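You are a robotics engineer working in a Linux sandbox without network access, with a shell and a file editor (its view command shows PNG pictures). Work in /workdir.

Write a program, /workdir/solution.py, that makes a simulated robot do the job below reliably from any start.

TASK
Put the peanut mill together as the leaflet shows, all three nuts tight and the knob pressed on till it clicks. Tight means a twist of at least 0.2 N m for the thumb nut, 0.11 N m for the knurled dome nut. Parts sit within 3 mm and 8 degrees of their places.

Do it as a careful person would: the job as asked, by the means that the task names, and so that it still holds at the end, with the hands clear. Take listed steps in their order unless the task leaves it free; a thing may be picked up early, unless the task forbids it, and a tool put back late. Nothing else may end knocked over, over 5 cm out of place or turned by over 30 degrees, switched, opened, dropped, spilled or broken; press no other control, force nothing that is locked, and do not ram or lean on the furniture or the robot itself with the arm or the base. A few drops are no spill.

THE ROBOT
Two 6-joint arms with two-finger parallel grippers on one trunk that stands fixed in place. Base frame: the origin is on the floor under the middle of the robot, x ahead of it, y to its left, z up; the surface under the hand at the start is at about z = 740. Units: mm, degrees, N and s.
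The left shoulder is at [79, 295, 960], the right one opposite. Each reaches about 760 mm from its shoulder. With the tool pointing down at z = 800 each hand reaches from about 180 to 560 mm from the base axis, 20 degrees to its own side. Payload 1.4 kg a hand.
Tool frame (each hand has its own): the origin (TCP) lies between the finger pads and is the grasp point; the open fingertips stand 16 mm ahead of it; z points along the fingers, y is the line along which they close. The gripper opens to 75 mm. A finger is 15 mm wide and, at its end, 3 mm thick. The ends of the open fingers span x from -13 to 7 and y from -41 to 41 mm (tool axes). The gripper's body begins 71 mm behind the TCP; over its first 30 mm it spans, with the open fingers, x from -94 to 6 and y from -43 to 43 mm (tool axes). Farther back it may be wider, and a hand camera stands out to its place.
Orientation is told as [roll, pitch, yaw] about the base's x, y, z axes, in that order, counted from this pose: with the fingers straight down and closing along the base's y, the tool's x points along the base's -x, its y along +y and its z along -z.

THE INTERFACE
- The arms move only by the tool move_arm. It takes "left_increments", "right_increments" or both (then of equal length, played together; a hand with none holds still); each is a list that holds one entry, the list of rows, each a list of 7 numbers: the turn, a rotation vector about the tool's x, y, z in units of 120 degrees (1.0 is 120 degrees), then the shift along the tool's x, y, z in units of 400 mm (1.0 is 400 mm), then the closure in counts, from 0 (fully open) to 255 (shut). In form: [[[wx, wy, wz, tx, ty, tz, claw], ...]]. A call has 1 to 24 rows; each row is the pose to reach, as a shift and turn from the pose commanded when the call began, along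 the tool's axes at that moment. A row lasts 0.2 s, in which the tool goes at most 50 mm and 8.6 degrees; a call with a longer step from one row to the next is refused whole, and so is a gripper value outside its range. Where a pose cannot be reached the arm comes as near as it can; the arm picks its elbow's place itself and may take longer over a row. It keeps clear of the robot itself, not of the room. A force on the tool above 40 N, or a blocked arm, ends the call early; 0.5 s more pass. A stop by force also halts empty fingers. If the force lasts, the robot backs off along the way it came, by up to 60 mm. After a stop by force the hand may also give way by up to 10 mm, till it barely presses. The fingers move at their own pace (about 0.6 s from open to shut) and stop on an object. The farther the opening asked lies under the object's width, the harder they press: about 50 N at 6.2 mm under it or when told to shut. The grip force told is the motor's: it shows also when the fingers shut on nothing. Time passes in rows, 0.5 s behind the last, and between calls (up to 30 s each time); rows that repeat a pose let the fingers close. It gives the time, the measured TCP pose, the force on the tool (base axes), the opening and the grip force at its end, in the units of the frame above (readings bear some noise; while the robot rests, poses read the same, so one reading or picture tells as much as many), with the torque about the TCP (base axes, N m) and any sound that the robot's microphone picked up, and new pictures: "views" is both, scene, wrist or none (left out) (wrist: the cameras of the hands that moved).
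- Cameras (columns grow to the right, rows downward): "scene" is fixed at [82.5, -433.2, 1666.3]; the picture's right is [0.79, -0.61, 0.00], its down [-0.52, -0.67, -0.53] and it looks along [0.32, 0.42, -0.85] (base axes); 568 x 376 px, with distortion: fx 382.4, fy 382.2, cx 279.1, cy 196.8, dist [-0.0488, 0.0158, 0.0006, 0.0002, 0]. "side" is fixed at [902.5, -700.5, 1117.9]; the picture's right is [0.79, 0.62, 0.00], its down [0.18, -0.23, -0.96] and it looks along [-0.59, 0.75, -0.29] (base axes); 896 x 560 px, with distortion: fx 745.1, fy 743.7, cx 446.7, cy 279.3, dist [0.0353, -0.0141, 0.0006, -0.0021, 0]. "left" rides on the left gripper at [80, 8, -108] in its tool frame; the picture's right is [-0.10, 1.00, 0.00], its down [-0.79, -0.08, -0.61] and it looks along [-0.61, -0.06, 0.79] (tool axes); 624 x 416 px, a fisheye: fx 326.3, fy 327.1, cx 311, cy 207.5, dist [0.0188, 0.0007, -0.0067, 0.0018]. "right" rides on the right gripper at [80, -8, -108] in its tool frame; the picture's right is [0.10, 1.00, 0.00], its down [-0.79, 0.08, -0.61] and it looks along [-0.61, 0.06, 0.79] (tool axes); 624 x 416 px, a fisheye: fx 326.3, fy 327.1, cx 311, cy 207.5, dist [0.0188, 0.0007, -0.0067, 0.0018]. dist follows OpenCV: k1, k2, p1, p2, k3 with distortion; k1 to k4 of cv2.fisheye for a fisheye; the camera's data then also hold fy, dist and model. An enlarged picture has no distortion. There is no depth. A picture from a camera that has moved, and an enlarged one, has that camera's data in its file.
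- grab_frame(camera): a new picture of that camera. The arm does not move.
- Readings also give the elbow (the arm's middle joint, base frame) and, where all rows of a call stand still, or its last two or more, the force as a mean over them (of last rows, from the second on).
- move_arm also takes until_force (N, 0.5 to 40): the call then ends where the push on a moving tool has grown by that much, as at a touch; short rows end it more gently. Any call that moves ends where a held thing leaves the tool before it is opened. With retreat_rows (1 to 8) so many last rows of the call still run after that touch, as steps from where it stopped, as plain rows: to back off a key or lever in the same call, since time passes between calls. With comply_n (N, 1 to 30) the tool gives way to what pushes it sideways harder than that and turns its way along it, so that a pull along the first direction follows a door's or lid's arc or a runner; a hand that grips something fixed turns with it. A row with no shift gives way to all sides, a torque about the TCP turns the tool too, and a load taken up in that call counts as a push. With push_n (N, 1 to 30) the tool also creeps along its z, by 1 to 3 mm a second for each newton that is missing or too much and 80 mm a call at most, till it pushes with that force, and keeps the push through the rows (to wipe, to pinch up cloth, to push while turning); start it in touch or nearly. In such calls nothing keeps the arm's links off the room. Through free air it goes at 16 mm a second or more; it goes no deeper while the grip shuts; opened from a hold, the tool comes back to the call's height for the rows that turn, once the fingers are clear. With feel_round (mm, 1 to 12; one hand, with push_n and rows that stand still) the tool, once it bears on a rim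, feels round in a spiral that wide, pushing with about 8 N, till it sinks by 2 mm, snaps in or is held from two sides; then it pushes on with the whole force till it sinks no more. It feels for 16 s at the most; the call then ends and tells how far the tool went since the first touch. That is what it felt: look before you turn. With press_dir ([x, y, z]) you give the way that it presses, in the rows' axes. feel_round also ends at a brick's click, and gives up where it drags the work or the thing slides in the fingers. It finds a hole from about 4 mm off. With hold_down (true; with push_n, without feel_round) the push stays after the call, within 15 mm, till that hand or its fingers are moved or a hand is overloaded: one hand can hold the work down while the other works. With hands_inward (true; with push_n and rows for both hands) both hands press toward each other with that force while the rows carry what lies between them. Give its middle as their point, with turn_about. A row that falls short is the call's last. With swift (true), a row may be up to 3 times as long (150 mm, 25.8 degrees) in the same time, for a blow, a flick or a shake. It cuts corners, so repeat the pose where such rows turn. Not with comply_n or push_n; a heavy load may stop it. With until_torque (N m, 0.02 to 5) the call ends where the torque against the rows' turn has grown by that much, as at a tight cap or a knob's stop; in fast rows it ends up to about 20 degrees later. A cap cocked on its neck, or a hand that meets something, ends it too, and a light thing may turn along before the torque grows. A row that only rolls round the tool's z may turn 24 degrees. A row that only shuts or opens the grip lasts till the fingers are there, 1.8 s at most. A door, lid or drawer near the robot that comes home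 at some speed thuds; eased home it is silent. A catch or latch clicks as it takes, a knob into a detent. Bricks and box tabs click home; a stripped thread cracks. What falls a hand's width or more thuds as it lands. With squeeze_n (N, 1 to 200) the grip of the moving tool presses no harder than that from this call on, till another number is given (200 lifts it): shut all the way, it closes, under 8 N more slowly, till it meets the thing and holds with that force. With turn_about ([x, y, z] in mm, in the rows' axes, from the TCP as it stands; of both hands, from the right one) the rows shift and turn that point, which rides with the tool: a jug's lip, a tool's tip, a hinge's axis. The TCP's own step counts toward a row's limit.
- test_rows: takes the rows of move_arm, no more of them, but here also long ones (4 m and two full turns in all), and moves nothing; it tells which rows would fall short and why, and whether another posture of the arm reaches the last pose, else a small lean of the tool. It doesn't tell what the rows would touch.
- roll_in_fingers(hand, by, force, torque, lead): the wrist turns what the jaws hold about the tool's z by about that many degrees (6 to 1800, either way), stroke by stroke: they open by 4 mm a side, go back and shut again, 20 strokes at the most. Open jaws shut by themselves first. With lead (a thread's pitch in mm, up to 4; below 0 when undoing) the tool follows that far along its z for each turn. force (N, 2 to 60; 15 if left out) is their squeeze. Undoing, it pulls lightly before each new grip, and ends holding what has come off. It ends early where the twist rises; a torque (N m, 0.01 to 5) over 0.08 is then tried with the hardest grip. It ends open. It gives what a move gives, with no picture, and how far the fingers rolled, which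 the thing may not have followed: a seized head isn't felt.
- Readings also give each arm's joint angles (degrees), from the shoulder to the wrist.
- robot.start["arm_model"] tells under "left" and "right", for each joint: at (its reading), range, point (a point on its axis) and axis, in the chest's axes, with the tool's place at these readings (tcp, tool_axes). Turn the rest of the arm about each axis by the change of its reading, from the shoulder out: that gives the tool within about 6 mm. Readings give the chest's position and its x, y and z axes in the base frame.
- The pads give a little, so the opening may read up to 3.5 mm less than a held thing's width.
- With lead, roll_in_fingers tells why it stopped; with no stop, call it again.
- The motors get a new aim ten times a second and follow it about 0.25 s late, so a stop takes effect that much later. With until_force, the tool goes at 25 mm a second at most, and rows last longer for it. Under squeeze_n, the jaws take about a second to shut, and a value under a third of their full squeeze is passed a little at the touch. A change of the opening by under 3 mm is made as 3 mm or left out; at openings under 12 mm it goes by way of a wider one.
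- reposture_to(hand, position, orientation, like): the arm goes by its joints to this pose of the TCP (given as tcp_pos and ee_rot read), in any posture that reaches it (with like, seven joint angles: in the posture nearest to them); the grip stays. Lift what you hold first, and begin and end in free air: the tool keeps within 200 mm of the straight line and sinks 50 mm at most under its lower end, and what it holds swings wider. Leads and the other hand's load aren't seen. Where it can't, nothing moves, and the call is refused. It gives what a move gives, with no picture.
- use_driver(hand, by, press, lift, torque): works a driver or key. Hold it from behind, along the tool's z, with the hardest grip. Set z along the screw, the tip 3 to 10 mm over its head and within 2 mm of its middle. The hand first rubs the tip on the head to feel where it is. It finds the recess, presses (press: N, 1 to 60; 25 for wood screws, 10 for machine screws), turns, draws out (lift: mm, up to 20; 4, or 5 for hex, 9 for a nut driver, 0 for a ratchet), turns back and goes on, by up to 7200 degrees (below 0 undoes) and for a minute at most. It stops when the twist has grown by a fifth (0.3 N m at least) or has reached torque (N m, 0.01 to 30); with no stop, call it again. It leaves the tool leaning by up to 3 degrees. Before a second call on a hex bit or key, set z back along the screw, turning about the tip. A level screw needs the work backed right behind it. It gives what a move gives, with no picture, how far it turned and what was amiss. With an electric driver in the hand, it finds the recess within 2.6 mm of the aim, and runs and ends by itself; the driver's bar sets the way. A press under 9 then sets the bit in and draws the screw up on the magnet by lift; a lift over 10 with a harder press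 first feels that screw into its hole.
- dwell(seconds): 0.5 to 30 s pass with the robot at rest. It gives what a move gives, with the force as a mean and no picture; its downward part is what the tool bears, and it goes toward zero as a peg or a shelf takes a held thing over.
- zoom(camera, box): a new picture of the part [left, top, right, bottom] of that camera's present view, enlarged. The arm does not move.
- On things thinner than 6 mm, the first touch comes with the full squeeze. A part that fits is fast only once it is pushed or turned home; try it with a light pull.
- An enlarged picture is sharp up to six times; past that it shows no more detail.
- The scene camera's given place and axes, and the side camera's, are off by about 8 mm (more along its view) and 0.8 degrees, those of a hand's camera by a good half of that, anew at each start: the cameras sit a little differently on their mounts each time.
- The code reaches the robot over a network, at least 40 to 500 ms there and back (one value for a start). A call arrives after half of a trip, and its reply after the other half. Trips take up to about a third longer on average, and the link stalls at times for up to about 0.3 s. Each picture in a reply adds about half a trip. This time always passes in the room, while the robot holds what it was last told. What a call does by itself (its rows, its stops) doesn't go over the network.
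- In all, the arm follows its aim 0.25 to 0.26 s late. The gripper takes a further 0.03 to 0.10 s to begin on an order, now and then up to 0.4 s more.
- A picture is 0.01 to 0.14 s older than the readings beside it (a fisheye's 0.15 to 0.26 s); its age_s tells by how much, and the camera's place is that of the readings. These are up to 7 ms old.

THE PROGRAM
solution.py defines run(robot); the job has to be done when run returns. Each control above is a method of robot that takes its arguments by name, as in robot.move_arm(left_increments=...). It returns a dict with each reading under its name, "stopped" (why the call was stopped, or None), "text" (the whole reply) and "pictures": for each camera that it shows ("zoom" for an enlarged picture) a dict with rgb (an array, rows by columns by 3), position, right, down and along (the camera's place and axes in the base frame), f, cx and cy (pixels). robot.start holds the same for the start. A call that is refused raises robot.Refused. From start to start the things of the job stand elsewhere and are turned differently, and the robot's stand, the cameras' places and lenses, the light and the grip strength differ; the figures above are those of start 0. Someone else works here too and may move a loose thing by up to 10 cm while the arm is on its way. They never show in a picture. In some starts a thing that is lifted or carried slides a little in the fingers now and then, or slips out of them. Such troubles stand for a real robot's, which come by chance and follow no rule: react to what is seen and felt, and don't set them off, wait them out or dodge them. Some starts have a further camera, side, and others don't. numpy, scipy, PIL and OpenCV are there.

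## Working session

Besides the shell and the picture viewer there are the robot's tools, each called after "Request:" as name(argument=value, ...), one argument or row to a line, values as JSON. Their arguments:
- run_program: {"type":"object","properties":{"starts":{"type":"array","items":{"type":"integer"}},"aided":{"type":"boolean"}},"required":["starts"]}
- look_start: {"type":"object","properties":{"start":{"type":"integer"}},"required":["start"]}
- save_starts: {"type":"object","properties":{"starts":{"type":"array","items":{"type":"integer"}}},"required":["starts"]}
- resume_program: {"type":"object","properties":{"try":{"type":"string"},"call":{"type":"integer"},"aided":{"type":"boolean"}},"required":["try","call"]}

Start 0 reads:
time_s: 0.0
left_tcp_pos: [333.1, 213.8, 995.4]
left_ee_rot: [0.1, -0.3, 0.1]
left_contact_force: [0.1, 0.2, 0.0]
left_moment: [-0.01, 0.02, 0.01]
left_opening: 75.0
left_grasp_force: 0.1
left_joint angles: [15.3, 12.3, 0.0, 87.4, 80.1, 90.2, 15.4]
left_elbow: [134.0, 280.0, 1217.9]
right_tcp_pos: [322.2, -90.8, 965.0]
right_ee_rot: [0.0, -0.3, 0.1]
right_contact_force: [-0.6, 1.3, -0.6]
right_moment: [0.02, 0.03, -0.01]
right_opening: 75.0
right_grasp_force: 0.1
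right_joint angles: [34.5, 21.7, 0.0, 82.0, 76.0, 90.2, 34.4]
right_elbow: [157.0, -233.1, 1205.0]
chest position: [-0.1, -0.0, 960.0]
chest axes: [[1.0, 0.0, 0.0], [0.0, 1.0, 0.0], [0.0, 0.0, 1.0]]
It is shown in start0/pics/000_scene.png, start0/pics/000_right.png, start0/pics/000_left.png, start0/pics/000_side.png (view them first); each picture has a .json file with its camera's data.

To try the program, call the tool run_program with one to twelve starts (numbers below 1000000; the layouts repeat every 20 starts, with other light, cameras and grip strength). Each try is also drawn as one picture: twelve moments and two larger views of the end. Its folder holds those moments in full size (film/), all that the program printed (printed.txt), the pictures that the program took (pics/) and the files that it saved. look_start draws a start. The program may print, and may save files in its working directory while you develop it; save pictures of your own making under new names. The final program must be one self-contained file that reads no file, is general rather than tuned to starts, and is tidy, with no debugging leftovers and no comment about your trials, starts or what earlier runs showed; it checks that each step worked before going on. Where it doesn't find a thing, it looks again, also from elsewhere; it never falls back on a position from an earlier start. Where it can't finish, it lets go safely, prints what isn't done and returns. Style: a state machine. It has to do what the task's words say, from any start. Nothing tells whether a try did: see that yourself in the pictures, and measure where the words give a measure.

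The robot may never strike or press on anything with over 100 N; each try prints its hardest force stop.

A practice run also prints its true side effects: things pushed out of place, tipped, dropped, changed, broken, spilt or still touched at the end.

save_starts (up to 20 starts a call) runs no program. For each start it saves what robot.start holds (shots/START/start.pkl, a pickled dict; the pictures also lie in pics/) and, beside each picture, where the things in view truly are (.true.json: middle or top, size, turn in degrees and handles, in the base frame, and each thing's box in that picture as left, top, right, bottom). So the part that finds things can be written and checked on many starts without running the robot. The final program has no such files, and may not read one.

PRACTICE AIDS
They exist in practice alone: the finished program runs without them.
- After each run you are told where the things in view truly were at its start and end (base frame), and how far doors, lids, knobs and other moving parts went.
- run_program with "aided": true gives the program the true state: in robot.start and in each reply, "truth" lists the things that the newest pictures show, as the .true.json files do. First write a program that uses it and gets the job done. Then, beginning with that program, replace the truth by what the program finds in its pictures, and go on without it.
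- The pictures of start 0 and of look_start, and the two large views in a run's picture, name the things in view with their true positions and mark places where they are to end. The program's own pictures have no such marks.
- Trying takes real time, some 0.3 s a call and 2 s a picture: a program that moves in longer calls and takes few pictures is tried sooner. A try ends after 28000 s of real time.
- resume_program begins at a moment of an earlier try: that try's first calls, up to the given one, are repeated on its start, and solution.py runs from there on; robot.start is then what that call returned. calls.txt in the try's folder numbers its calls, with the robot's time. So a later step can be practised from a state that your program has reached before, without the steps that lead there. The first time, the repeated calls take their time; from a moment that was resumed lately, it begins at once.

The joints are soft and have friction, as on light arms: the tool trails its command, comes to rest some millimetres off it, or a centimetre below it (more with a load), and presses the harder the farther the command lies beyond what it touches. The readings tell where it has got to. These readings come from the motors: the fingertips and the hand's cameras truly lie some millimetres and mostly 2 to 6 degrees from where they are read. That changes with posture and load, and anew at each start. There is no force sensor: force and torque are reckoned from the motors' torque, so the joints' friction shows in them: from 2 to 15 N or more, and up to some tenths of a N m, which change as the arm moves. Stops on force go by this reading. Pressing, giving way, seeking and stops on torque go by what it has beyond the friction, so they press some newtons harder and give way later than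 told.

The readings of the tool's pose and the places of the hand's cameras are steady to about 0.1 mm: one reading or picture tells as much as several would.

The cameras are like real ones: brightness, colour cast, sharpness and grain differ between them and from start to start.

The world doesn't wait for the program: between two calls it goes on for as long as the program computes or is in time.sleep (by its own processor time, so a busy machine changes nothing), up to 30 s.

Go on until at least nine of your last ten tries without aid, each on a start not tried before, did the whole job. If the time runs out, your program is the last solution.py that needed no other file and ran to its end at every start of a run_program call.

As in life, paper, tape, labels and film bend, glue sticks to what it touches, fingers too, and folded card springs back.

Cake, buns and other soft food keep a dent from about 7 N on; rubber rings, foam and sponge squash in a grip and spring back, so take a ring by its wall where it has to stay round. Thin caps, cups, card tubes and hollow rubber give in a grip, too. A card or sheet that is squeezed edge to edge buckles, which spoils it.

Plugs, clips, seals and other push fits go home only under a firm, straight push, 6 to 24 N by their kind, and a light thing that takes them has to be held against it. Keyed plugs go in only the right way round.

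```bash
cd /workdir; ls -laR . | head -50; cat start0/pics/*.json; nproc; free -g; python3 -V
```

```text
.:
total 16
drwxr-xr-x  4 agent agent 4096 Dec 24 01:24 .
drwxr-xr-x 22 root  root  4096 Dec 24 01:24 ..
drwxr-xr-x  2 agent agent 4096 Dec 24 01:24 pics
drwxr-xr-x  3 agent agent 4096 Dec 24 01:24 start0

./pics:
total 8
drwxr-xr-x 2 agent agent 4096 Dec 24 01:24 .
drwxr-xr-x 4 agent agent 4096 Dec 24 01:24 ..

./start0:
total 12
drwxr-xr-x 3 agent agent 4096 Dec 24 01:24 .
drwxr-xr-x 4 agent agent 4096 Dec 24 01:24 ..
drwxr-xr-x 2 agent agent 4096 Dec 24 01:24 pics

./start0/pics:
total 1836
drwxr-xr-x 2 agent agent   4096 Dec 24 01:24 .
drwxr-xr-x 3 agent agent   4096 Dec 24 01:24 ..
-rw-r--r-- 1 agent agent    273 Jan  1  1970 000_left.json
-rw-r--r-- 1 agent agent 334238 Jan  1  1970 000_left.png
-rw-r--r-- 1 agent agent    273 Jan  1  1970 000_right.json
-rw-r--r-- 1 agent agent 377547 Jan  1  1970 000_right.png
-rw-r--r-- 1 agent agent    273 Jan  1  1970 000_scene.json
-rw-r--r-- 1 agent agent 369668 Jan  1  1970 000_scene.png
-rw-r--r-- 1 agent agent    274 Jan  1  1970 000_side.json
-rw-r--r-- 1 agent agent 763137 Jan  1  1970 000_side.png
{"position": [253.5, 221.7, 1104.0], "right": [0.0975, 0.9952, 0.0023], "down": [0.7846, -0.0783, 0.6151], "along": [0.6124, -0.0582, -0.7884], "f": 326.3, "cx": 311.0, "cy": 207.5, "fy": 327.1, "dist": [0.0188, 0.0007, -0.0067, 0.0018], "model": "fisheye", "age_s": 0.206}{"position": [241.9, -99.1, 1072.0], "right": [-0.0975, 0.9952, -0.0012], "down": [0.7841, 0.0776, 0.6158], "along": [0.6129, 0.0591, -0.7879], "f": 326.3, "cx": 311.0, "cy": 207.5, "fy": 327.1, "dist": [0.0188, 0.0007, -0.0067, 0.0018], "model": "fisheye", "age_s": 0.238}{"position": [82.5, -433.2, 1666.3], "right": [0.7911, -0.6117, 0.0], "down": [-0.5196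, -0.672, -0.5277], "along": [0.3228, 0.4174, -0.8494], "f": 382.4, "cx": 279.1, "cy": 196.8, "fy": 382.2, "dist": [-0.0488, 0.0158, 0.0006, 0.0002, 0], "model": "radial", "age_s": 0.027}{"position": [902.5, -700.5, 1117.9], "right": [0.788, 0.6156, 0.0], "down": [0.1809, -0.2315, -0.9559], "along": [-0.5885, 0.7533, -0.2938], "f": 745.1, "cx": 446.7, "cy": 279.3, "fy": 743.7, "dist": [0.0353, -0.0141, 0.0006, -0.0021, 0], "model": "radial", "age_s": 0.038}2
               total        used        free      shared  buff/cache   available
Mem:               3           0           3           0           0           3
Swap:              0           0           0
Python 3.13.15
```

View /workdir/start0/pics/000_scene.png

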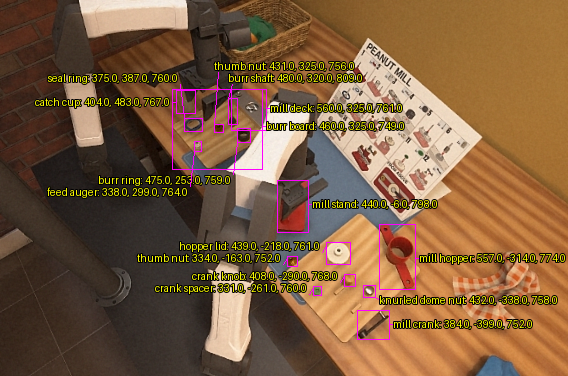

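View /workdir/start0/pics/000_right.png

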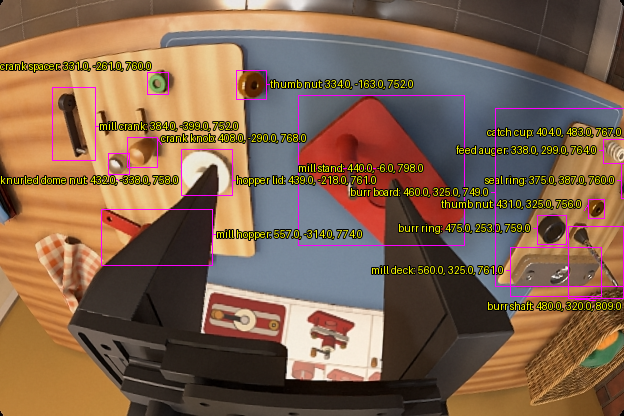

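View /workdir/start0/pics/000_left.png

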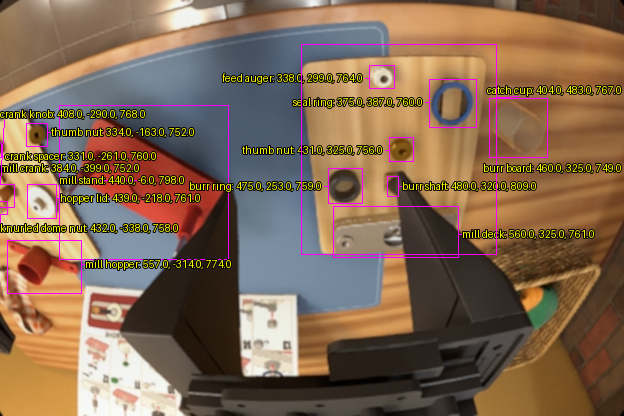

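View /workdir/start0/pics/000_side.png

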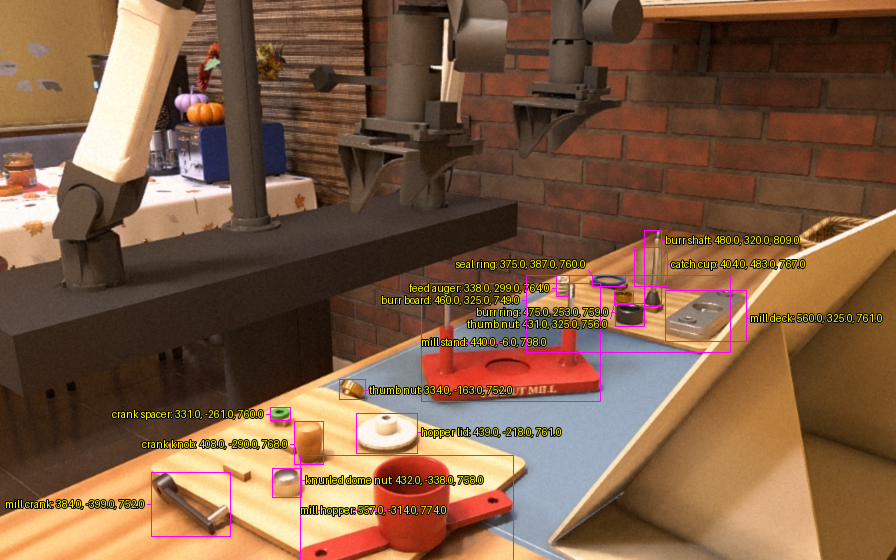

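Request:
save_starts(
  starts=[0,1,2,3,4,5,6,7,8,9,10,11,12,13,14,15,16,17,18,19],
)

```text
shots/0: start.pkl, pics/000_scene.true.json, pics/000_right.true.json, pics/000_left.true.json, pics/000_side.true.json
shots/1: start.pkl, pics/000_scene.true.json, pics/000_right.true.json, pics/000_left.true.json, pics/000_side.true.json
shots/2: start.pkl, pics/000_scene.true.json, pics/000_right.true.json, pics/000_left.true.json, pics/000_side.true.json
shots/3: start.pkl, pics/000_scene.true.json, pics/000_right.true.json, pics/000_left.true.json, pics/000_side.true.json
shots/4: start.pkl, pics/000_scene.true.json, pics/000_right.true.json, pics/000_left.true.json, pics/000_side.true.json
shots/5: start.pkl, pics/000_scene.true.json, pics/000_right.true.json, pics/000_left.true.json, pics/000_side.true.json
shots/6: start.pkl, pics/000_scene.true.json, pics/000_right.true.json, pics/000_left.true.json, pics/000_side.true.json
shots/7: start.pkl, pics/000_scene.true.json, pics/000_right.true.json, pics/000_left.true.json, pics/000_side.true.json
shots/8: start.pkl, pics/000_scene.true.json, pics/000_right.true.json, pics/000_left.true.json, pics/000_side.true.json
shots/9: start.pkl, pics/000_scene.true.json, pics/000_right.true.json, pics/000_left.true.json, pics/000_side.true.json
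shots/10: start.pkl, pics/000_scene.true.json, pics/000_right.true.json, pics/000_left.true.json, pics/000_side.true.json
shots/11: start.pkl, pics/000_scene.true.json, pics/000_right.true.json, pics/000_left.true.json, pics/000_side.true.json
shots/12: start.pkl, pics/000_scene.true.json, pics/000_right.true.json, pics/000_left.true.json, pics/000_side.true.json
shots/13: start.pkl, pics/000_scene.true.json, pics/000_right.true.json, pics/000_left.true.json, pics/000_side.true.json
shots/14: start.pkl, pics/000_scene.true.json, pics/000_right.true.json, pics/000_left.true.json, pics/000_side.true.json
shots/15: start.pkl, pics/000_scene.true.json, pics/000_right.true.json, pics/000_left.true.json, pics/000_side.true.json
shots/16: start.pkl, pics/000_scene.true.json, pics/000_right.true.json, pics/000_left.true.json, pics/000_side.true.json
shots/17: start.pkl, pics/000_scene.true.json, pics/000_right.true.json, pics/000_left.true.json, pics/000_side.true.json
shots/18: start.pkl, pics/000_scene.true.json, pics/000_right.true.json, pics/000_left.true.json, pics/000_side.true.json
shots/19: start.pkl, pics/000_scene.true.json, pics/000_right.true.json, pics/000_left.true.json, pics/000_side.true.json
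```

Request:
look_start(
  start=1,
)

```text
time_s: 0.0
left_tcp_pos: [333.1, 211.4, 996.1]
left_ee_rot: [-0.2, 0.0, 0.0]
left_contact_force: [0.3, 0.6, -1.0]
left_moment: [0.01, 0.01, -0.02]
left_opening: 74.9
left_grasp_force: 0.0
left_joint angles: [15.5, 12.5, 0.0, 87.0, 80.4, 89.8, 15.5]
left_elbow: [134.1, 279.0, 1218.1]
right_tcp_pos: [294.9, -413.4, 963.5]
right_ee_rot: [-0.7, -0.3, -0.2]
right_contact_force: [0.3, 0.5, -0.6]
right_moment: [-0.04, -0.02, 0.01]
right_opening: 74.9
right_grasp_force: 0.1
right_joint angles: [-21.8, 5.9, 0.0, 102.1, 71.5, 90.6, -21.6]
right_elbow: [104.0, -318.0, 1223.1]
chest position: [-0.1, 0.1, 959.9]
chest axes: [[1.0, 0.0, 0.0], [0.0, 1.0, 0.0], [0.0, 0.0, 1.0]]
pictures: runs/002_start1/pics/000_scene.png, runs/002_start1/pics/000_right.png, runs/002_start1/pics/000_left.png, runs/002_start1/pics/000_side.png
```

```bash
cd /workdir; ls -R shots/0; cat shots/0/pics/000_scene.true.json; echo; cat shots/0/pics/000_side.true.json; python3 -c "
import pickle
d=pickle.load(open('shots/0/start.pkl','rb'))
for k,v in d.items():
    if k!='pictures': print(k,v)
print({k:list(v) for k,v in d['pictures'].items()})
"; pip list 2>/dev/null; which gcc g++ cc clang
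```

```text
shots/0:
pics
start.pkl

shots/0/pics:
000_left.json
000_left.png
000_left.true.json
000_right.json
000_right.png
000_right.true.json
000_scene.json
000_scene.png
000_scene.true.json
000_side.json
000_side.png
000_side.true.json
{"time_s": 0.0, "things": [{"name": "mill stand", "centre": [440.0, -6.0, 798.0], "size": [200.0, 110.0, 116.0], "yaw": 48.0, "tilt": 0, "foot_top_z": [740.0, 856.0], "box": [277, 180, 308, 232]}, {"name": "catch cup", "centre": [404.0, 483.0, 767.0], "size": [52.0, 52.0, 54.0], "yaw": -3.0, "tilt": 0, "foot_top_z": [740.0, 794.0], "box": [176, 90, 195, 113]}, {"name": "mill deck", "centre": [560.0, 325.0, 761.0], "size": [180.0, 56.0, 24.0], "yaw": -90.0, "tilt": 0, "foot_top_z": [749.0, 773.0], "box": [231, 89, 266, 130]}, {"name": "burr ring", "centre": [475.0, 253.0, 759.0], "size": [40.0, 40.0, 20.0], "yaw": -90.0, "tilt": 0, "foot_top_z": [749.0, 769.0], "box": [237, 128, 250, 142]}, {"name": "burr shaft", "centre": [480.0, 320.0, 809.0], "size": [25.0, 25.0, 121.0], "yaw": -90.0, "tilt": 0, "foot_top_z": [749.0, 870.0], "box": [228, 98, 237, 124]}, {"name": "feed auger", "centre": [338.0, 299.0, 764.0], "size": [21.0, 20.0, 30.0], "yaw": -79.0, "tilt": 0, "foot_top_z": [749.0, 779.0], "box": [194, 141, 201, 151]}, {"name": "seal ring", "centre": [375.0, 387.0, 760.0], "size": [54.0, 54.0, 4.0], "yaw": -90.0, "tilt": 0, "foot_top_z": [758.0, 762.0], "box": [184, 118, 202, 131]}, {"name": "mill hopper", "centre": [557.0, -314.0, 774.0], "size": [178.0, 61.0, 51.0], "yaw": 66.0, "tilt": 0, "foot_top_z": [749.0, 800.0], "box": [379, 224, 415, 289]}, {"name": "hopper lid", "centre": [439.0, -218.0, 761.0], "size": [60.0, 60.0, 24.0], "yaw": -88.0, "tilt": 0, "foot_top_z": [749.0, 773.0], "box": [326, 242, 350, 264]}, {"name": "crank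 spacer", "centre": [331.0, -261.0, 760.0], "size": [20.0, 20.0, 5.0], "yaw": -88.0, "tilt": 0, "foot_top_z": [758.0, 763.0], "box": [313, 286, 321, 295]}, {"name": "mill crank", "centre": [384.0, -399.0, 752.0], "size": [88.0, 23.0, 23.0], "yaw": -2.0, "tilt": 76, "foot_top_z": [735.0, 768.0], "box": [357, 310, 389, 339]}, {"name": "thumb nut", "centre": [431.0, 325.0, 756.0], "size": [27.0, 27.0, 15.0], "yaw": -33.0, "tilt": 0, "foot_top_z": [749.0, 764.0], "box": [214, 124, 223, 132]}, {"name": "thumb nut", "centre": [334.0, -163.0, 752.0], "size": [27.0, 27.0, 15.0], "yaw": 99.0, "tilt": 48, "foot_top_z": [736.0, 767.0], "box": [287, 256, 297, 266]}, {"name": "knurled dome nut", "centre": [432.0, -338.0, 758.0], "size": [24.0, 24.0, 18.0], "yaw": 89.0, "tilt": 0, "foot_top_z": [749.0, 767.0], "box": [363, 285, 375, 297]}, {"name": "crank knob", "centre": [408.0, -290.0, 768.0], "size": [27.0, 27.0, 37.0], "yaw": -97.0, "tilt": 0, "foot_top_z": [749.0, 786.0], "box": [344, 274, 355, 286]}, {"name": "burr board", "centre": [460.0, 325.0, 749.0], "size": [220.0, 280.0, 19.0], "yaw": -90.0, "tilt": 0, "foot_top_z": [740.0, 759.0], "box": [172, 89, 262, 169]}]}
{"time_s": 0.0, "things": [{"name": "mill stand", "centre": [440.0, -6.0, 798.0], "size": [200.0, 110.0, 116.0], "yaw": 48.0, "tilt": 0, "foot_top_z": [740.0, 856.0], "box": [421, 283, 600, 401]}, {"name": "catch cup", "centre": [404.0, 483.0, 767.0], "size": [52.0, 52.0, 54.0], "yaw": -3.0, "tilt": 0, "foot_top_z": [740.0, 794.0], "box": [634, 247, 667, 286]}, {"name": "mill deck", "centre": [560.0, 325.0, 761.0], "size": [180.0, 56.0, 24.0], "yaw": -90.0, "tilt": 0, "foot_top_z": [749.0, 773.0], "box": [665, 290, 746, 341]}, {"name": "burr ring", "centre": [475.0, 253.0, 759.0], "size": [40.0, 40.0, 20.0], "yaw":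 -90.0, "tilt": 0, "foot_top_z": [749.0, 769.0], "box": [615, 303, 644, 326]}, {"name": "burr shaft", "centre": [480.0, 320.0, 809.0], "size": [25.0, 25.0, 121.0], "yaw": -90.0, "tilt": 0, "foot_top_z": [749.0, 870.0], "box": [644, 230, 661, 306]}, {"name": "feed auger", "centre": [338.0, 299.0, 764.0], "size": [21.0, 20.0, 30.0], "yaw": -79.0, "tilt": 0, "foot_top_z": [749.0, 779.0], "box": [556, 275, 569, 296]}, {"name": "seal ring", "centre": [375.0, 387.0, 760.0], "size": [54.0, 54.0, 4.0], "yaw": -90.0, "tilt": 0, "foot_top_z": [758.0, 762.0], "box": [592, 275, 625, 286]}, {"name": "mill hopper", "centre": [557.0, -314.0, 774.0], "size": [178.0, 61.0, 51.0], "yaw": 66.0, "tilt": 0, "foot_top_z": [749.0, 800.0], "box": [300, 455, 513, 563]}, {"name": "hopper lid", "centre": [439.0, -218.0, 761.0], "size": [60.0, 60.0, 24.0], "yaw": -88.0, "tilt": 0, "foot_top_z": [749.0, 773.0], "box": [356, 413, 417, 453]}, {"name": "crank spacer", "centre": [331.0, -261.0, 760.0], "size": [20.0, 20.0, 5.0], "yaw": -88.0, "tilt": 0, "foot_top_z": [758.0, 763.0], "box": [270, 407, 290, 420]}, {"name": "mill crank", "centre": [384.0, -399.0, 752.0], "size": [88.0, 23.0, 23.0], "yaw": -2.0, "tilt": 76, "foot_top_z": [735.0, 768.0], "box": [151, 472, 230, 536]}, {"name": "thumb nut", "centre": [431.0, 325.0, 756.0], "size": [27.0, 27.0, 15.0], "yaw": -33.0, "tilt": 0, "foot_top_z": [749.0, 764.0], "box": [614, 291, 633, 304]}, {"name": "thumb nut", "centre": [334.0, -163.0, 752.0], "size": [27.0, 27.0, 15.0], "yaw": 99.0, "tilt": 48, "foot_top_z": [736.0, 767.0], "box": [339, 379, 365, 399]}, {"name": "knurled dome nut", "centre": [432.0, -338.0, 758.0], "size": [24.0, 24.0, 18.0], "yaw": 89.0, "tilt": 0, "foot_top_z": [749.0, 767.0], "box": [272, 468, 301, 497]}, {"name": "crank knob",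 "centre": [408.0, -290.0, 768.0], "size": [27.0, 27.0, 37.0], "yaw": -97.0, "tilt": 0, "foot_top_z": [749.0, 786.0], "box": [294, 421, 323, 464]}, {"name": "burr board", "centre": [460.0, 325.0, 749.0], "size": [220.0, 280.0, 19.0], "yaw": -90.0, "tilt": 0, "foot_top_z": [740.0, 759.0], "box": [526, 275, 730, 352]}]}stopped None
text time_s: 0.0
left_tcp_pos: [333.1, 213.8, 995.4]
left_ee_rot: [0.1, -0.3, 0.1]
left_contact_force: [0.1, 0.2, 0.0]
left_moment: [-0.01, 0.02, 0.01]
left_opening: 75.0
left_grasp_force: 0.1
left_joint angles: [15.3, 12.3, 0.0, 87.4, 80.1, 90.2, 15.4]
left_elbow: [134.0, 280.0, 1217.9]
right_tcp_pos: [322.2, -90.8, 965.0]
right_ee_rot: [0.0, -0.3, 0.1]
right_contact_force: [-0.6, 1.3, -0.6]
right_moment: [0.02, 0.03, -0.01]
right_opening: 75.0
right_grasp_force: 0.1
right_joint angles: [34.5, 21.7, 0.0, 82.0, 76.0, 90.2, 34.4]
right_elbow: [157.0, -233.1, 1205.0]
chest position: [-0.1, -0.0, 960.0]
chest axes: [[1.0, 0.0, 0.0], [0.0, 1.0, 0.0], [0.0, 0.0, 1.0]]
time_s 0.0
left_tcp_pos [333.1, 213.8, 995.4]
left_ee_rot [0.1, -0.3, 0.1]
left_contact_force [0.1, 0.2, 0.0]
left_moment [-0.01, 0.02, 0.01]
left_opening 75.0
left_grasp_force 0.1
left_joint angles [15.3, 12.3, 0.0, 87.4, 80.1, 90.2, 15.4]
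left_elbow [134.0, 280.0, 1217.9]
right_tcp_pos [322.2, -90.8, 965.0]
right_ee_rot [0.0, -0.3, 0.1]
right_contact_force [-0.6, 1.3, -0.6]
right_moment [0.02, 0.03, -0.01]
right_opening 75.0
right_grasp_force 0.1
right_joint angles [34.5, 21.7, 0.0, 82.0, 76.0, 90.2, 34.4]
right_elbow [157.0, -233.1, 1205.0]
chest position [-0.1, -0.0, 960.0]
chest axes [[1.0, 0.0, 0.0], [0.0, 1.0, 0.0], [0.0, 0.0, 1.0]]
arm_model {'left': {'at': [15.31, 12.33, 0.0, 87.37, 80.09, 90.19, 15.4], 'range': [[-148.0, 173.0], [-88.0, 118.0], [0.0, 0.0], [2.0, 175.0], [-88.0, 88.0], [2.0, 178.0], [-118.0, 118.0]], 'point': [[60.0, 300.0, -40.9], [79.3, 294.7, 0.0], [79.3, 294.7, 0.0], [133.6, 279.8, 257.9], [376.3, 213.4, 275.8], [414.7, 202.9, 201.9], [376.8, 213.4, 166.5]], 'axis': [[0.0, 0.0, -1.0], [0.264, 0.9645, 0.0], [0.0, 0.0, 0.0], [0.264, 0.9645, 0.0], [0.264, 0.9645, 0.0], [0.9645, -0.264, 0.0038], [-0.0045, -0.0022, 1.0]], 'slides': [False, False, False, False, False, False, False], 'tcp': [333.3, 213.6, 35.3], 'tool_axes': [[-1.0, -0.0015, -0.0045], [-0.0016, 1.0, 0.0022], [0.0045, 0.0022, -1.0]]}, 'right': {'at': [34.45, 21.69, 0.0, 82.02, 76.03, 90.2, 34.38], 'range': [[-148.0, 173.0], [-88.0, 118.0], [0.0, 0.0], [2.0, 175.0], [-88.0, 88.0], [2.0, 178.0], [-118.0, 118.0]], 'point': [[60.0, -300.0, -40.9], [76.5, -288.7, 0.0], [76.5, -288.7, 0.0], [156.9, -233.5, 245.3], [364.9, -90.8, 245.5], [397.8, -68.3, 171.7], [365.4, -90.6, 136.2]], 'axis': [[0.0, 0.0, 1.0], [-0.5657, 0.8246, 0.0], [0.0, 0.0, 0.0], [-0.5657, 0.8246, 0.0], [-0.5657, 0.8246, 0.0], [-0.8246, -0.5657, -0.0045], [0.0056, -0.0003, -1.0]], 'slides': [False, False, False, False, False, False, False], 'tcp': [322.2, -90.7, 5.0], 'tool_axes': [[-1.0, -0.0013, -0.0056], [-0.0012, 1.0, -0.0003], [0.0056, -0.0003, -1.0]]}}
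{'scene': ['position', 'right', 'down', 'along', 'f', 'cx', 'cy', 'fy', 'dist', 'model', 'age_s', 'rgb'], 'right': ['position', 'right', 'down', 'along', 'f', 'cx', 'cy', 'fy', 'dist', 'model', 'age_s', 'rgb'], 'left': ['position', 'right', 'down', 'along', 'f', 'cx', 'cy', 'fy', 'dist', 'model', 'age_s', 'rgb'], 'side': ['position', 'right', 'down', 'along', 'f', 'cx', 'cy', 'fy', 'dist', 'model', 'age_s', 'rgb']}which: no gcc in (/usr/local/sbin:/usr/local/bin:/usr/sbin:/usr/bin:/sbin:/bin)
which: no g++ in (/usr/local/sbin:/usr/local/bin:/usr/sbin:/usr/bin:/sbin:/bin)
which: no cc in (/usr/local/sbin:/usr/local/bin:/usr/sbin:/usr/bin:/sbin:/bin)
which: no clang in (/usr/local/sbin:/usr/local/bin:/usr/sbin:/usr/bin:/sbin:/bin)
```

View /workdir/runs/002_start1/pics/000_scene.png

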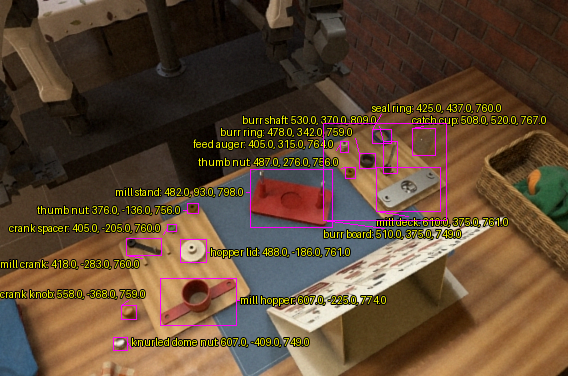

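View /workdir/runs/002_start1/pics/000_side.png

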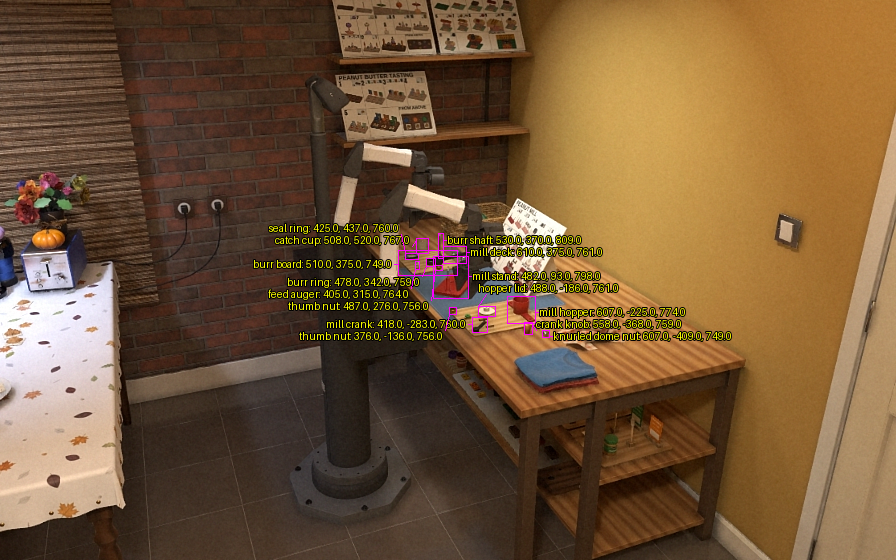

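```bash
cd /workdir; python3 -c "
import numpy, scipy, cv2, PIL; print(numpy.__version__, scipy.__version__, cv2.__version__, PIL.__version__)
import pkgutil; print([m.name for m in pkgutil.iter_modules() if 'site-packages' in str(m.module_finder)])
"
cat > tab.py <<'E'
import json,glob,collections,pickle
T=collections.defaultdict(list)
for s in range(20):
    seen={}
    for f in glob.glob(f'shots/{s}/pics/*.true.json'):
        for t in json.load(open(f))['things']:
            seen[(t['name'],tuple(t['centre']))]=t
    for k,t in seen.items():
        T[t['name']].append((s,{a:b for a,b in t.items() if a not in('name','box')}))
for n,l in T.items():
    print(n)
    for s,t in l: print('  ',s,[int(x) for x in t['centre']],int(t['yaw']),t['tilt'],[int(x) for x in t['foot_top_z']],{a:b for a,b in t.items() if a not in('centre','size','yaw','tilt','foot_top_z')} or '')
E
python3 tab.py
```

```text
2.3.5 1.16.1 4.12.0 12.3.0
['OpenGL', 'PIL', 'absl', 'etils', 'fsspec', 'glfw', 'importlib_resources', 'mujoco', 'numpy', 'scipy', 'typing_extensions', 'zipp']
mill stand
   0 [440, -6, 798] 48 0 [740, 856] 
   1 [482, 93, 798] -134 0 [740, 856] 
   2 [587, -16, 798] -97 0 [740, 856] 
   3 [430, -149, 798] 85 0 [740, 856] 
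   4 [523, -158, 798] -15 0 [740, 856] 
   5 [578, -9, 798] -4 0 [740, 856] 
   6 [478, -16, 798] -19 0 [740, 856] 
   7 [530, -101, 798] 34 0 [740, 856] 
   8 [483, -91, 798] -65 0 [740, 856] 
   9 [573, -28, 798] 46 0 [740, 856] 
   10 [530, 18, 798] -59 0 [740, 856] 
   11 [608, -84, 798] -1 0 [740, 856] 
   12 [618, 27, 798] 84 0 [740, 856] 
   13 [427, -1, 798] -16 0 [740, 856] 
   14 [474, -214, 798] 4 0 [740, 856] 
   15 [566, 26, 798] 178 0 [740, 856] 
   16 [607, 11, 798] -30 0 [740, 856] 
   17 [636, -50, 798] -134 0 [740, 856] 
   18 [545, -33, 798] 149 0 [740, 856] 
   19 [549, -51, 798] -19 0 [740, 856] 
catch cup
   0 [404, 483, 767] -3 0 [740, 794] 
   1 [508, 520, 767] -15 0 [740, 794] 
   2 [526, 450, 767] 56 0 [740, 794] 
   3 [451, 257, 776] -90 0 [749, 803] 
   4 [400, 347, 767] -33 0 [740, 794] 
   5 [551, 422, 767] -158 0 [740, 794] 
   6 [605, 452, 767] 5 0 [740, 794] 
   7 [419, 393, 767] 162 0 [740, 794] 
   8 [592, 338, 767] -120 0 [740, 794] 
   9 [572, 402, 772] 44 15 [737, 808] 
   10 [585, 411, 771] -85 12 [739, 803] 
   11 [499, 436, 767] 85 0 [740, 794] 
   12 [520, 431, 767] 120 0 [740, 794] 
   13 [395, 497, 767] 24 0 [740, 794] 
   14 [445, 253, 776] 97 0 [749, 803] 
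   15 [426, 479, 767] -117 0 [740, 794] 
   16 [448, 437, 767] -97 0 [740, 794] 
   17 [568, 432, 767] -99 0 [740, 794] 
   18 [594, 450, 767] -52 0 [740, 794] 
   19 [487, 447, 767] 133 0 [740, 794] 
mill deck
   0 [560, 325, 761] -90 0 [749, 773] 
   1 [610, 375, 761] -90 0 [749, 773] 
   2 [726, 266, 761] 108 0 [749, 773] 
   3 [560, 175, 761] -90 0 [749, 773] 
   4 [610, 175, 761] -90 0 [749, 773] 
   5 [681, 219, 761] -67 0 [749, 773] 
   6 [610, 275, 761] -90 0 [749, 773] 
   7 [602, 284, 761] 161 5 [740, 782] 
   8 [610, 175, 761] -90 0 [749, 773] 
   9 [660, 275, 761] -90 0 [749, 773] 
   10 [660, 275, 761] -90 0 [749, 773] 
   11 [653, 168, 761] 170 0 [749, 773] 
   12 [705, 300, 760] 73 9 [740, 781] 
   13 [564, 280, 761] -101 0 [749, 773] 
   14 [562, 129, 761] 103 0 [749, 773] 
   15 [660, 325, 761] -90 0 [749, 773] 
   16 [654, 221, 761] 103 0 [749, 773] 
   17 [660, 275, 761] -90 0 [749, 773] 
   18 [660, 275, 761] -90 0 [749, 773] 
   19 [613, 247, 761] -76 0 [749, 773] 
burr ring
   0 [475, 253, 759] -90 0 [749, 769] 
   1 [478, 342, 759] -108 0 [749, 769] 
   2 [459, 268, 756] 149 20 [737, 774] 
   3 [489, 80, 759] 5 0 [749, 769] 
   4 [486, 84, 759] 119 0 [749, 769] 
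   5 [567, 159, 757] -111 25 [737, 777] 
   6 [525, 203, 759] -90 0 [749, 769] 
   7 [312, 165, 757] -126 23 [736, 777] 
   8 [359, 241, 756] -13 19 [738, 773] 
   9 [478, 241, 759] 140 0 [749, 769] 
   10 [575, 203, 759] -90 0 [749, 769] 
   11 [408, 304, 756] 19 19 [738, 773] 
   12 [503, 203, 759] 19 0 [749, 769] 
   13 [389, 317, 759] -111 0 [749, 769] 
   14 [475, 103, 759] -90 0 [749, 769] 
   15 [525, 279, 759] 179 0 [749, 769] 
   16 [561, 185, 759] 117 0 [749, 769] 
   17 [541, 206, 759] -17 0 [749, 769] 
   18 [571, 157, 757] -16 23 [738, 776] 
   19 [500, 184, 759] -112 0 [749, 769] 
burr shaft
   0 [480, 320, 809] -90 0 [749, 870] 
   1 [530, 370, 809] -90 0 [749, 870] 
   2 [630, 270, 809] -90 0 [749, 870] 
   3 [480, 170, 809] -90 0 [749, 870] 
   4 [530, 170, 809] -90 0 [749, 870] 
   5 [580, 270, 809] -90 0 [749, 870] 
   6 [530, 270, 809] -90 0 [749, 870] 
   7 [480, 220, 809] -90 0 [749, 870] 
   8 [530, 170, 809] -90 0 [749, 870] 
   9 [580, 270, 809] -90 0 [749, 870] 
   10 [580, 270, 809] -90 0 [749, 870] 
   11 [580, 270, 809] -90 0 [749, 870] 
   12 [580, 270, 809] -90 0 [749, 870] 
   13 [477, 324, 809] -89 0 [749, 870] 
   14 [480, 170, 809] -90 0 [749, 870] 
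   15 [580, 320, 809] -90 0 [749, 870] 
   16 [580, 270, 809] -90 0 [749, 870] 
   17 [580, 270, 809] -90 0 [749, 870] 
   18 [580, 270, 809] -90 0 [749, 870] 
   19 [525, 268, 809] -91 0 [749, 870] 
feed auger
   0 [338, 299, 764] -79 0 [749, 779] 
   1 [405, 315, 764] 28 0 [749, 779] 
   2 [568, 133, 750] 5 90 [736, 764] 
   3 [289, 257, 750] 94 90 [737, 763] 
   4 [380, 172, 764] 127 0 [749, 779] 
   5 [529, 254, 764] 106 0 [749, 779] 
   6 [459, 169, 764] 172 0 [749, 779] 
   7 [619, 200, 750] 92 90 [737, 763] 
   8 [377, 173, 764] -37 0 [749, 779] 
   9 [424, 225, 764] -92 0 [749, 779] 
   10 [392, 249, 750] 96 90 [740, 760] 
   11 [504, 224, 764] -4 0 [749, 779] 
   12 [572, 225, 764] 142 0 [749, 779] 
   13 [357, 189, 750] 1 90 [737, 763] 
   14 [420, 74, 764] 11 0 [749, 779] 
   15 [445, 297, 764] 8 0 [749, 779] 
   16 [434, 233, 764] -160 0 [749, 779] 
   17 [411, 382, 755] -96 0 [740, 770] 
   18 [392, 211, 750] 96 90 [737, 763] 
   19 [347, 256, 750] 92 90 [737, 763] 
seal ring
   0 [375, 387, 760] -90 0 [758, 762] 
   1 [425, 437, 760] -90 0 [758, 762] 
   2 [525, 337, 760] -90 0 [758, 762] 
   3 [375, 237, 760] -90 0 [758, 762] 
   4 [425, 237, 760] -90 0 [758, 762] 
   5 [475, 337, 760] -90 0 [758, 762] 
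   6 [425, 337, 760] -90 0 [758, 762] 
   7 [375, 287, 760] -90 0 [758, 762] 
   8 [425, 237, 760] -90 0 [758, 762] 
   9 [475, 337, 760] -90 0 [758, 762] 
   10 [475, 337, 760] -90 0 [758, 762] 
   11 [475, 337, 760] -90 0 [758, 762] 
   12 [475, 337, 760] -90 0 [758, 762] 
   13 [371, 389, 760] -89 0 [758, 762] 
   14 [375, 237, 760] -90 0 [758, 762] 
   15 [475, 387, 760] -90 0 [758, 762] 
   16 [475, 337, 760] -90 0 [758, 762] 
   17 [475, 337, 760] -90 0 [758, 762] 
   18 [475, 337, 760] -90 0 [758, 762] 
   19 [421, 337, 760] -91 0 [758, 762] 
mill hopper
   0 [557, -314, 774] 66 0 [749, 800] 
   1 [607, -225, 774] -90 0 [749, 800] 
   2 [749, -388, 774] -55 0 [749, 800] 
   3 [557, -425, 774] -90 0 [749, 800] 
   4 [637, -461, 774] -109 0 [749, 800] 
   5 [657, -325, 774] -90 0 [749, 800] 
   6 [638, -362, 774] 120 0 [749, 800] 
   7 [578, -403, 774] -96 0 [749, 800] 
   8 [617, -422, 774] -87 0 [749, 800] 
   9 [690, -350, 774] -51 0 [749, 800] 
   10 [659, -425, 774] -109 0 [749, 800] 
   11 [667, -367, 774] 111 0 [749, 800] 
   12 [681, -360, 774] -151 6 [739, 809] 
   13 [557, -275, 774] -90 0 [749, 800] 
   14 [557, -425, 774] -90 0 [749, 800] 
   15 [675, -301, 774] -98 0 [749, 800] 
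   16 [704, -371, 773] -95 19 [736, 809] 
   17 [694, -361, 774] -123 0 [749, 800] 
   18 [682, -369, 774] -129 0 [749, 800] 
   19 [656, -358, 774] -111 11 [737, 811] 
hopper lid
   0 [439, -218, 761] -88 0 [749, 773] 
   1 [488, -186, 761] -132 0 [749, 773] 
   2 [601, -238, 761] -26 0 [749, 773] 
   3 [465, -365, 761] -90 0 [749, 773] 
   4 [414, -336, 761] 7 0 [749, 773] 
   5 [565, -265, 761] -90 0 [749, 773] 
   6 [487, -278, 761] 127 0 [749, 773] 
   7 [487, -340, 761] -81 0 [749, 773] 
   8 [407, -317, 759] 98 19 [738, 781] 
   9 [565, -265, 761] -90 0 [749, 773] 
   10 [542, -290, 761] -11 0 [749, 773] 
   11 [589, -220, 761] 164 0 [749, 773] 
   12 [550, -234, 761] -99 0 [749, 773] 
   13 [451, -167, 761] 176 0 [749, 773] 
   14 [422, -340, 761] 170 0 [749, 773] 
   15 [465, -168, 761] -81 0 [749, 773] 
   16 [521, -297, 761] -92 0 [749, 773] 
   17 [565, -265, 761] -90 0 [749, 773] 
   18 [548, -262, 761] 96 0 [749, 773] 
   19 [458, -211, 760] -90 21 [738, 782] 
crank spacer
   0 [331, -261, 760] -88 0 [758, 763] 
   1 [405, -205, 760] -90 0 [758, 763] 
   2 [505, -305, 760] -90 0 [758, 763] 
   3 [355, -405, 760] -90 0 [758, 763] 
   4 [405, -405, 760] -90 0 [758, 763] 
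   5 [455, -305, 760] -90 0 [758, 763] 
   6 [405, -305, 760] -90 0 [758, 763] 
   7 [355, -355, 760] -90 0 [758, 763] 
   8 [414, -413, 760] -87 0 [758, 763] 
   9 [455, -305, 760] -90 0 [758, 763] 
   10 [455, -290, 760] -105 0 [758, 763] 
   11 [455, -305, 760] -90 0 [758, 763] 
   12 [431, -305, 760] -90 0 [758, 763] 
   13 [355, -255, 760] -90 0 [758, 763] 
   14 [355, -405, 760] -90 0 [758, 763] 
   15 [455, -255, 760] -90 0 [758, 763] 
   16 [450, -320, 760] -90 0 [758, 763] 
   17 [455, -305, 760] -90 0 [758, 763] 
   18 [440, -321, 760] -86 0 [758, 763] 
   19 [405, -305, 760] -90 0 [758, 763] 
mill crank
   0 [384, -399, 752] -2 76 [735, 768] 
   1 [418, -283, 760] 41 0 [749, 772] 
   2 [508, -453, 758] -125 9 [740, 776] 
   3 [382, -475, 766] -23 12 [748, 784] 
   4 [501, -564, 751] -172 0 [740, 763] 
   5 [563, -487, 751] -58 0 [740, 763] 
   6 [436, -415, 760] 127 0 [749, 772] 
   7 [400, -421, 769] -90 0 [758, 781] 
   8 [464, -517, 760] -174 0 [749, 772] 
   9 [479, -374, 760] 173 0 [749, 772] 
   10 [496, -443, 753] 162 66 [735, 771] 
   11 [500, -371, 769] -90 0 [758, 781] 
   12 [453, -417, 765] 27 14 [747, 784] 
   13 [528, -413, 751] 28 0 [740, 763] 
   14 [474, -432, 760] 96 0 [749, 772] 
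   15 [500, -321, 769] -90 0 [758, 781] 
   16 [456, -436, 760] 135 0 [749, 772] 
   17 [500, -371, 769] -90 0 [758, 781] 
   18 [492, -447, 760] -130 0 [749, 772] 
   19 [404, -419, 760] 180 0 [749, 772] 
thumb nut
   0 [431, 325, 756] -33 0 [749, 764] 
   0 [334, -163, 752] 99 48 [736, 767] 
   1 [487, 276, 756] 169 0 [749, 764] 
   1 [376, -136, 756] 78 0 [749, 764] 
   2 [575, 257, 756] -176 0 [749, 764] 
   2 [494, -241, 756] -45 0 [749, 764] 
   3 [417, 92, 756] 138 0 [749, 764] 
   3 [338, -317, 756] -62 0 [749, 764] 
   4 [361, 70, 750] 122 38 [734, 767] 
   4 [450, -396, 756] 90 0 [749, 764] 
   5 [454, 224, 756] 58 0 [749, 764] 
   5 [440, -207, 751] 13 46 [734, 769] 
   6 [484, 259, 756] 172 0 [749, 764] 
   6 [415, -250, 756] -90 0 [749, 764] 
   7 [453, 161, 756] -133 0 [749, 764] 
   7 [310, -429, 750] 69 39 [734, 767] 
   8 [454, 101, 756] -44 0 [749, 764] 
   8 [371, -458, 750] -141 39 [734, 767] 
   9 [523, 187, 756] -179 0 [749, 764] 
   9 [560, -205, 750] -87 17 [738, 761] 
   10 [513, 234, 756] 89 0 [749, 764] 
   10 [429, -355, 756] -44 0 [749, 764] 
   11 [413, 206, 752] -81 54 [734, 770] 
   11 [527, -294, 756] 90 0 [749, 764] 
   12 [433, 206, 756] -178 0 [749, 764] 
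   12 [413, -207, 752] -179 47 [736, 767] 
   13 [308, 295, 751] 20 42 [734, 767] 
   13 [327, -205, 756] 87 0 [749, 764] 
   14 [312, 248, 751] 53 46 [732, 770] 
   14 [311, -331, 751] -38 41 [733, 769] 
   15 [428, 248, 756] -148 0 [749, 764] 
   15 [442, -371, 756] 31 0 [749, 764] 
   16 [479, 232, 756] 145 0 [749, 764] 
   16 [447, -242, 756] 137 0 [749, 764] 
   17 [424, 254, 756] -5 0 [749, 764] 
   17 [496, -258, 756] 156 0 [749, 764] 
   18 [528, 225, 756] 88 0 [749, 764] 
   18 [414, -413, 756] -39 0 [749, 764] 
   19 [442, 217, 756] -64 0 [749, 764] 
   19 [377, -206, 751] 70 39 [734, 767] 
knurled dome nut
   0 [432, -338, 758] 89 0 [749, 767] 
   1 [607, -409, 749] 89 0 [740, 758] 
   2 [619, -448, 753] 10 28 [739, 767] 
   3 [408, -619, 749] -114 0 [740, 758] 
   4 [520, -428, 758] 47 0 [749, 767] 
   5 [573, -361, 758] -180 0 [749, 767] 
   6 [528, -414, 758] -116 0 [749, 767] 
   7 [458, -494, 753] 31 36 [736, 771] 
   8 [560, -532, 758] 163 0 [749, 767] 
   9 [517, -494, 749] -101 0 [740, 758] 
   10 [545, -414, 758] -105 0 [749, 767] 
   11 [649, -497, 749] -90 0 [740, 758] 
   12 [649, -491, 749] 81 0 [740, 758] 
   13 [429, -424, 749] -77 180 [740, 758] 
   14 [388, -590, 749] 160 0 [740, 758] 
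   15 [651, -467, 749] -159 0 [740, 758] 
   16 [589, -383, 758] 43 0 [749, 767] 
   17 [573, -491, 749] 152 0 [740, 758] 
   18 [497, -366, 758] -9 0 [749, 767] 
   19 [539, -479, 749] -41 0 [740, 758] 
crank knob
   0 [408, -290, 768] -97 0 [749, 786] 
   1 [558, -368, 759] -44 0 [740, 777] 
   2 [555, -379, 768] 77 0 [749, 786] 
   3 [570, -609, 759] -138 0 [740, 777] 
   4 [544, -619, 759] 36 0 [740, 777] 
   5 [493, -513, 759] 8 0 [740, 777] 
   6 [596, -486, 759] -167 0 [740, 777] 
   7 [426, -552, 759] -121 0 [740, 777] 
   8 [463, -582, 759] -9 0 [740, 777] 
   9 [575, -340, 768] -90 0 [749, 786] 
   10 [533, -359, 768] 33 0 [749, 786] 
   11 [551, -367, 767] -135 0 [749, 786] 
   12 [487, -357, 768] 87 0 [749, 786] 
   13 [447, -314, 768] 123 0 [749, 786] 
   14 [458, -510, 768] -102 0 [749, 786] 
   15 [595, -416, 759] -40 0 [740, 777] 
   16 [533, -512, 759] 66 0 [740, 777] 
   17 [542, -386, 768] -95 0 [749, 786] 
   18 [562, -348, 768] -86 0 [749, 786] 
   19 [558, -378, 768] -117 0 [749, 786] 
burr board
   0 [460, 325, 749] -90 0 [740, 759] 
   1 [510, 375, 749] -90 0 [740, 759] 
   3 [460, 175, 749] -90 0 [740, 759] 
   4 [510, 175, 749] -90 0 [740, 759] 
   8 [510, 175, 749] -90 0 [740, 759] 
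   11 [560, 275, 749] -90 0 [740, 759] 
   15 [560, 325, 749] -90 0 [740, 759] 
   17 [560, 275, 749] -90 0 [740, 759] 
   19 [505, 274, 749] -91 0 [740, 759] 
crank board
   2 [610, -325, 749] -90 0 [740, 758] 
   5 [560, -325, 749] -90 0 [740, 758] 
   6 [510, -325, 749] -90 0 [740, 758] 
   7 [460, -375, 749] -90 0 [740, 758] 
   9 [560, -325, 749] -90 0 [740, 758] 
   10 [551, -338, 749] -105 0 [740, 758] 
   12 [536, -325, 749] -90 0 [740, 758] 
   13 [460, -275, 749] -90 0 [740, 758] 
   14 [460, -425, 749] -90 0 [740, 758] 
   16 [555, -340, 749] -90 0 [740, 758] 
   18 [546, -334, 749] -86 0 [740, 758] 
```

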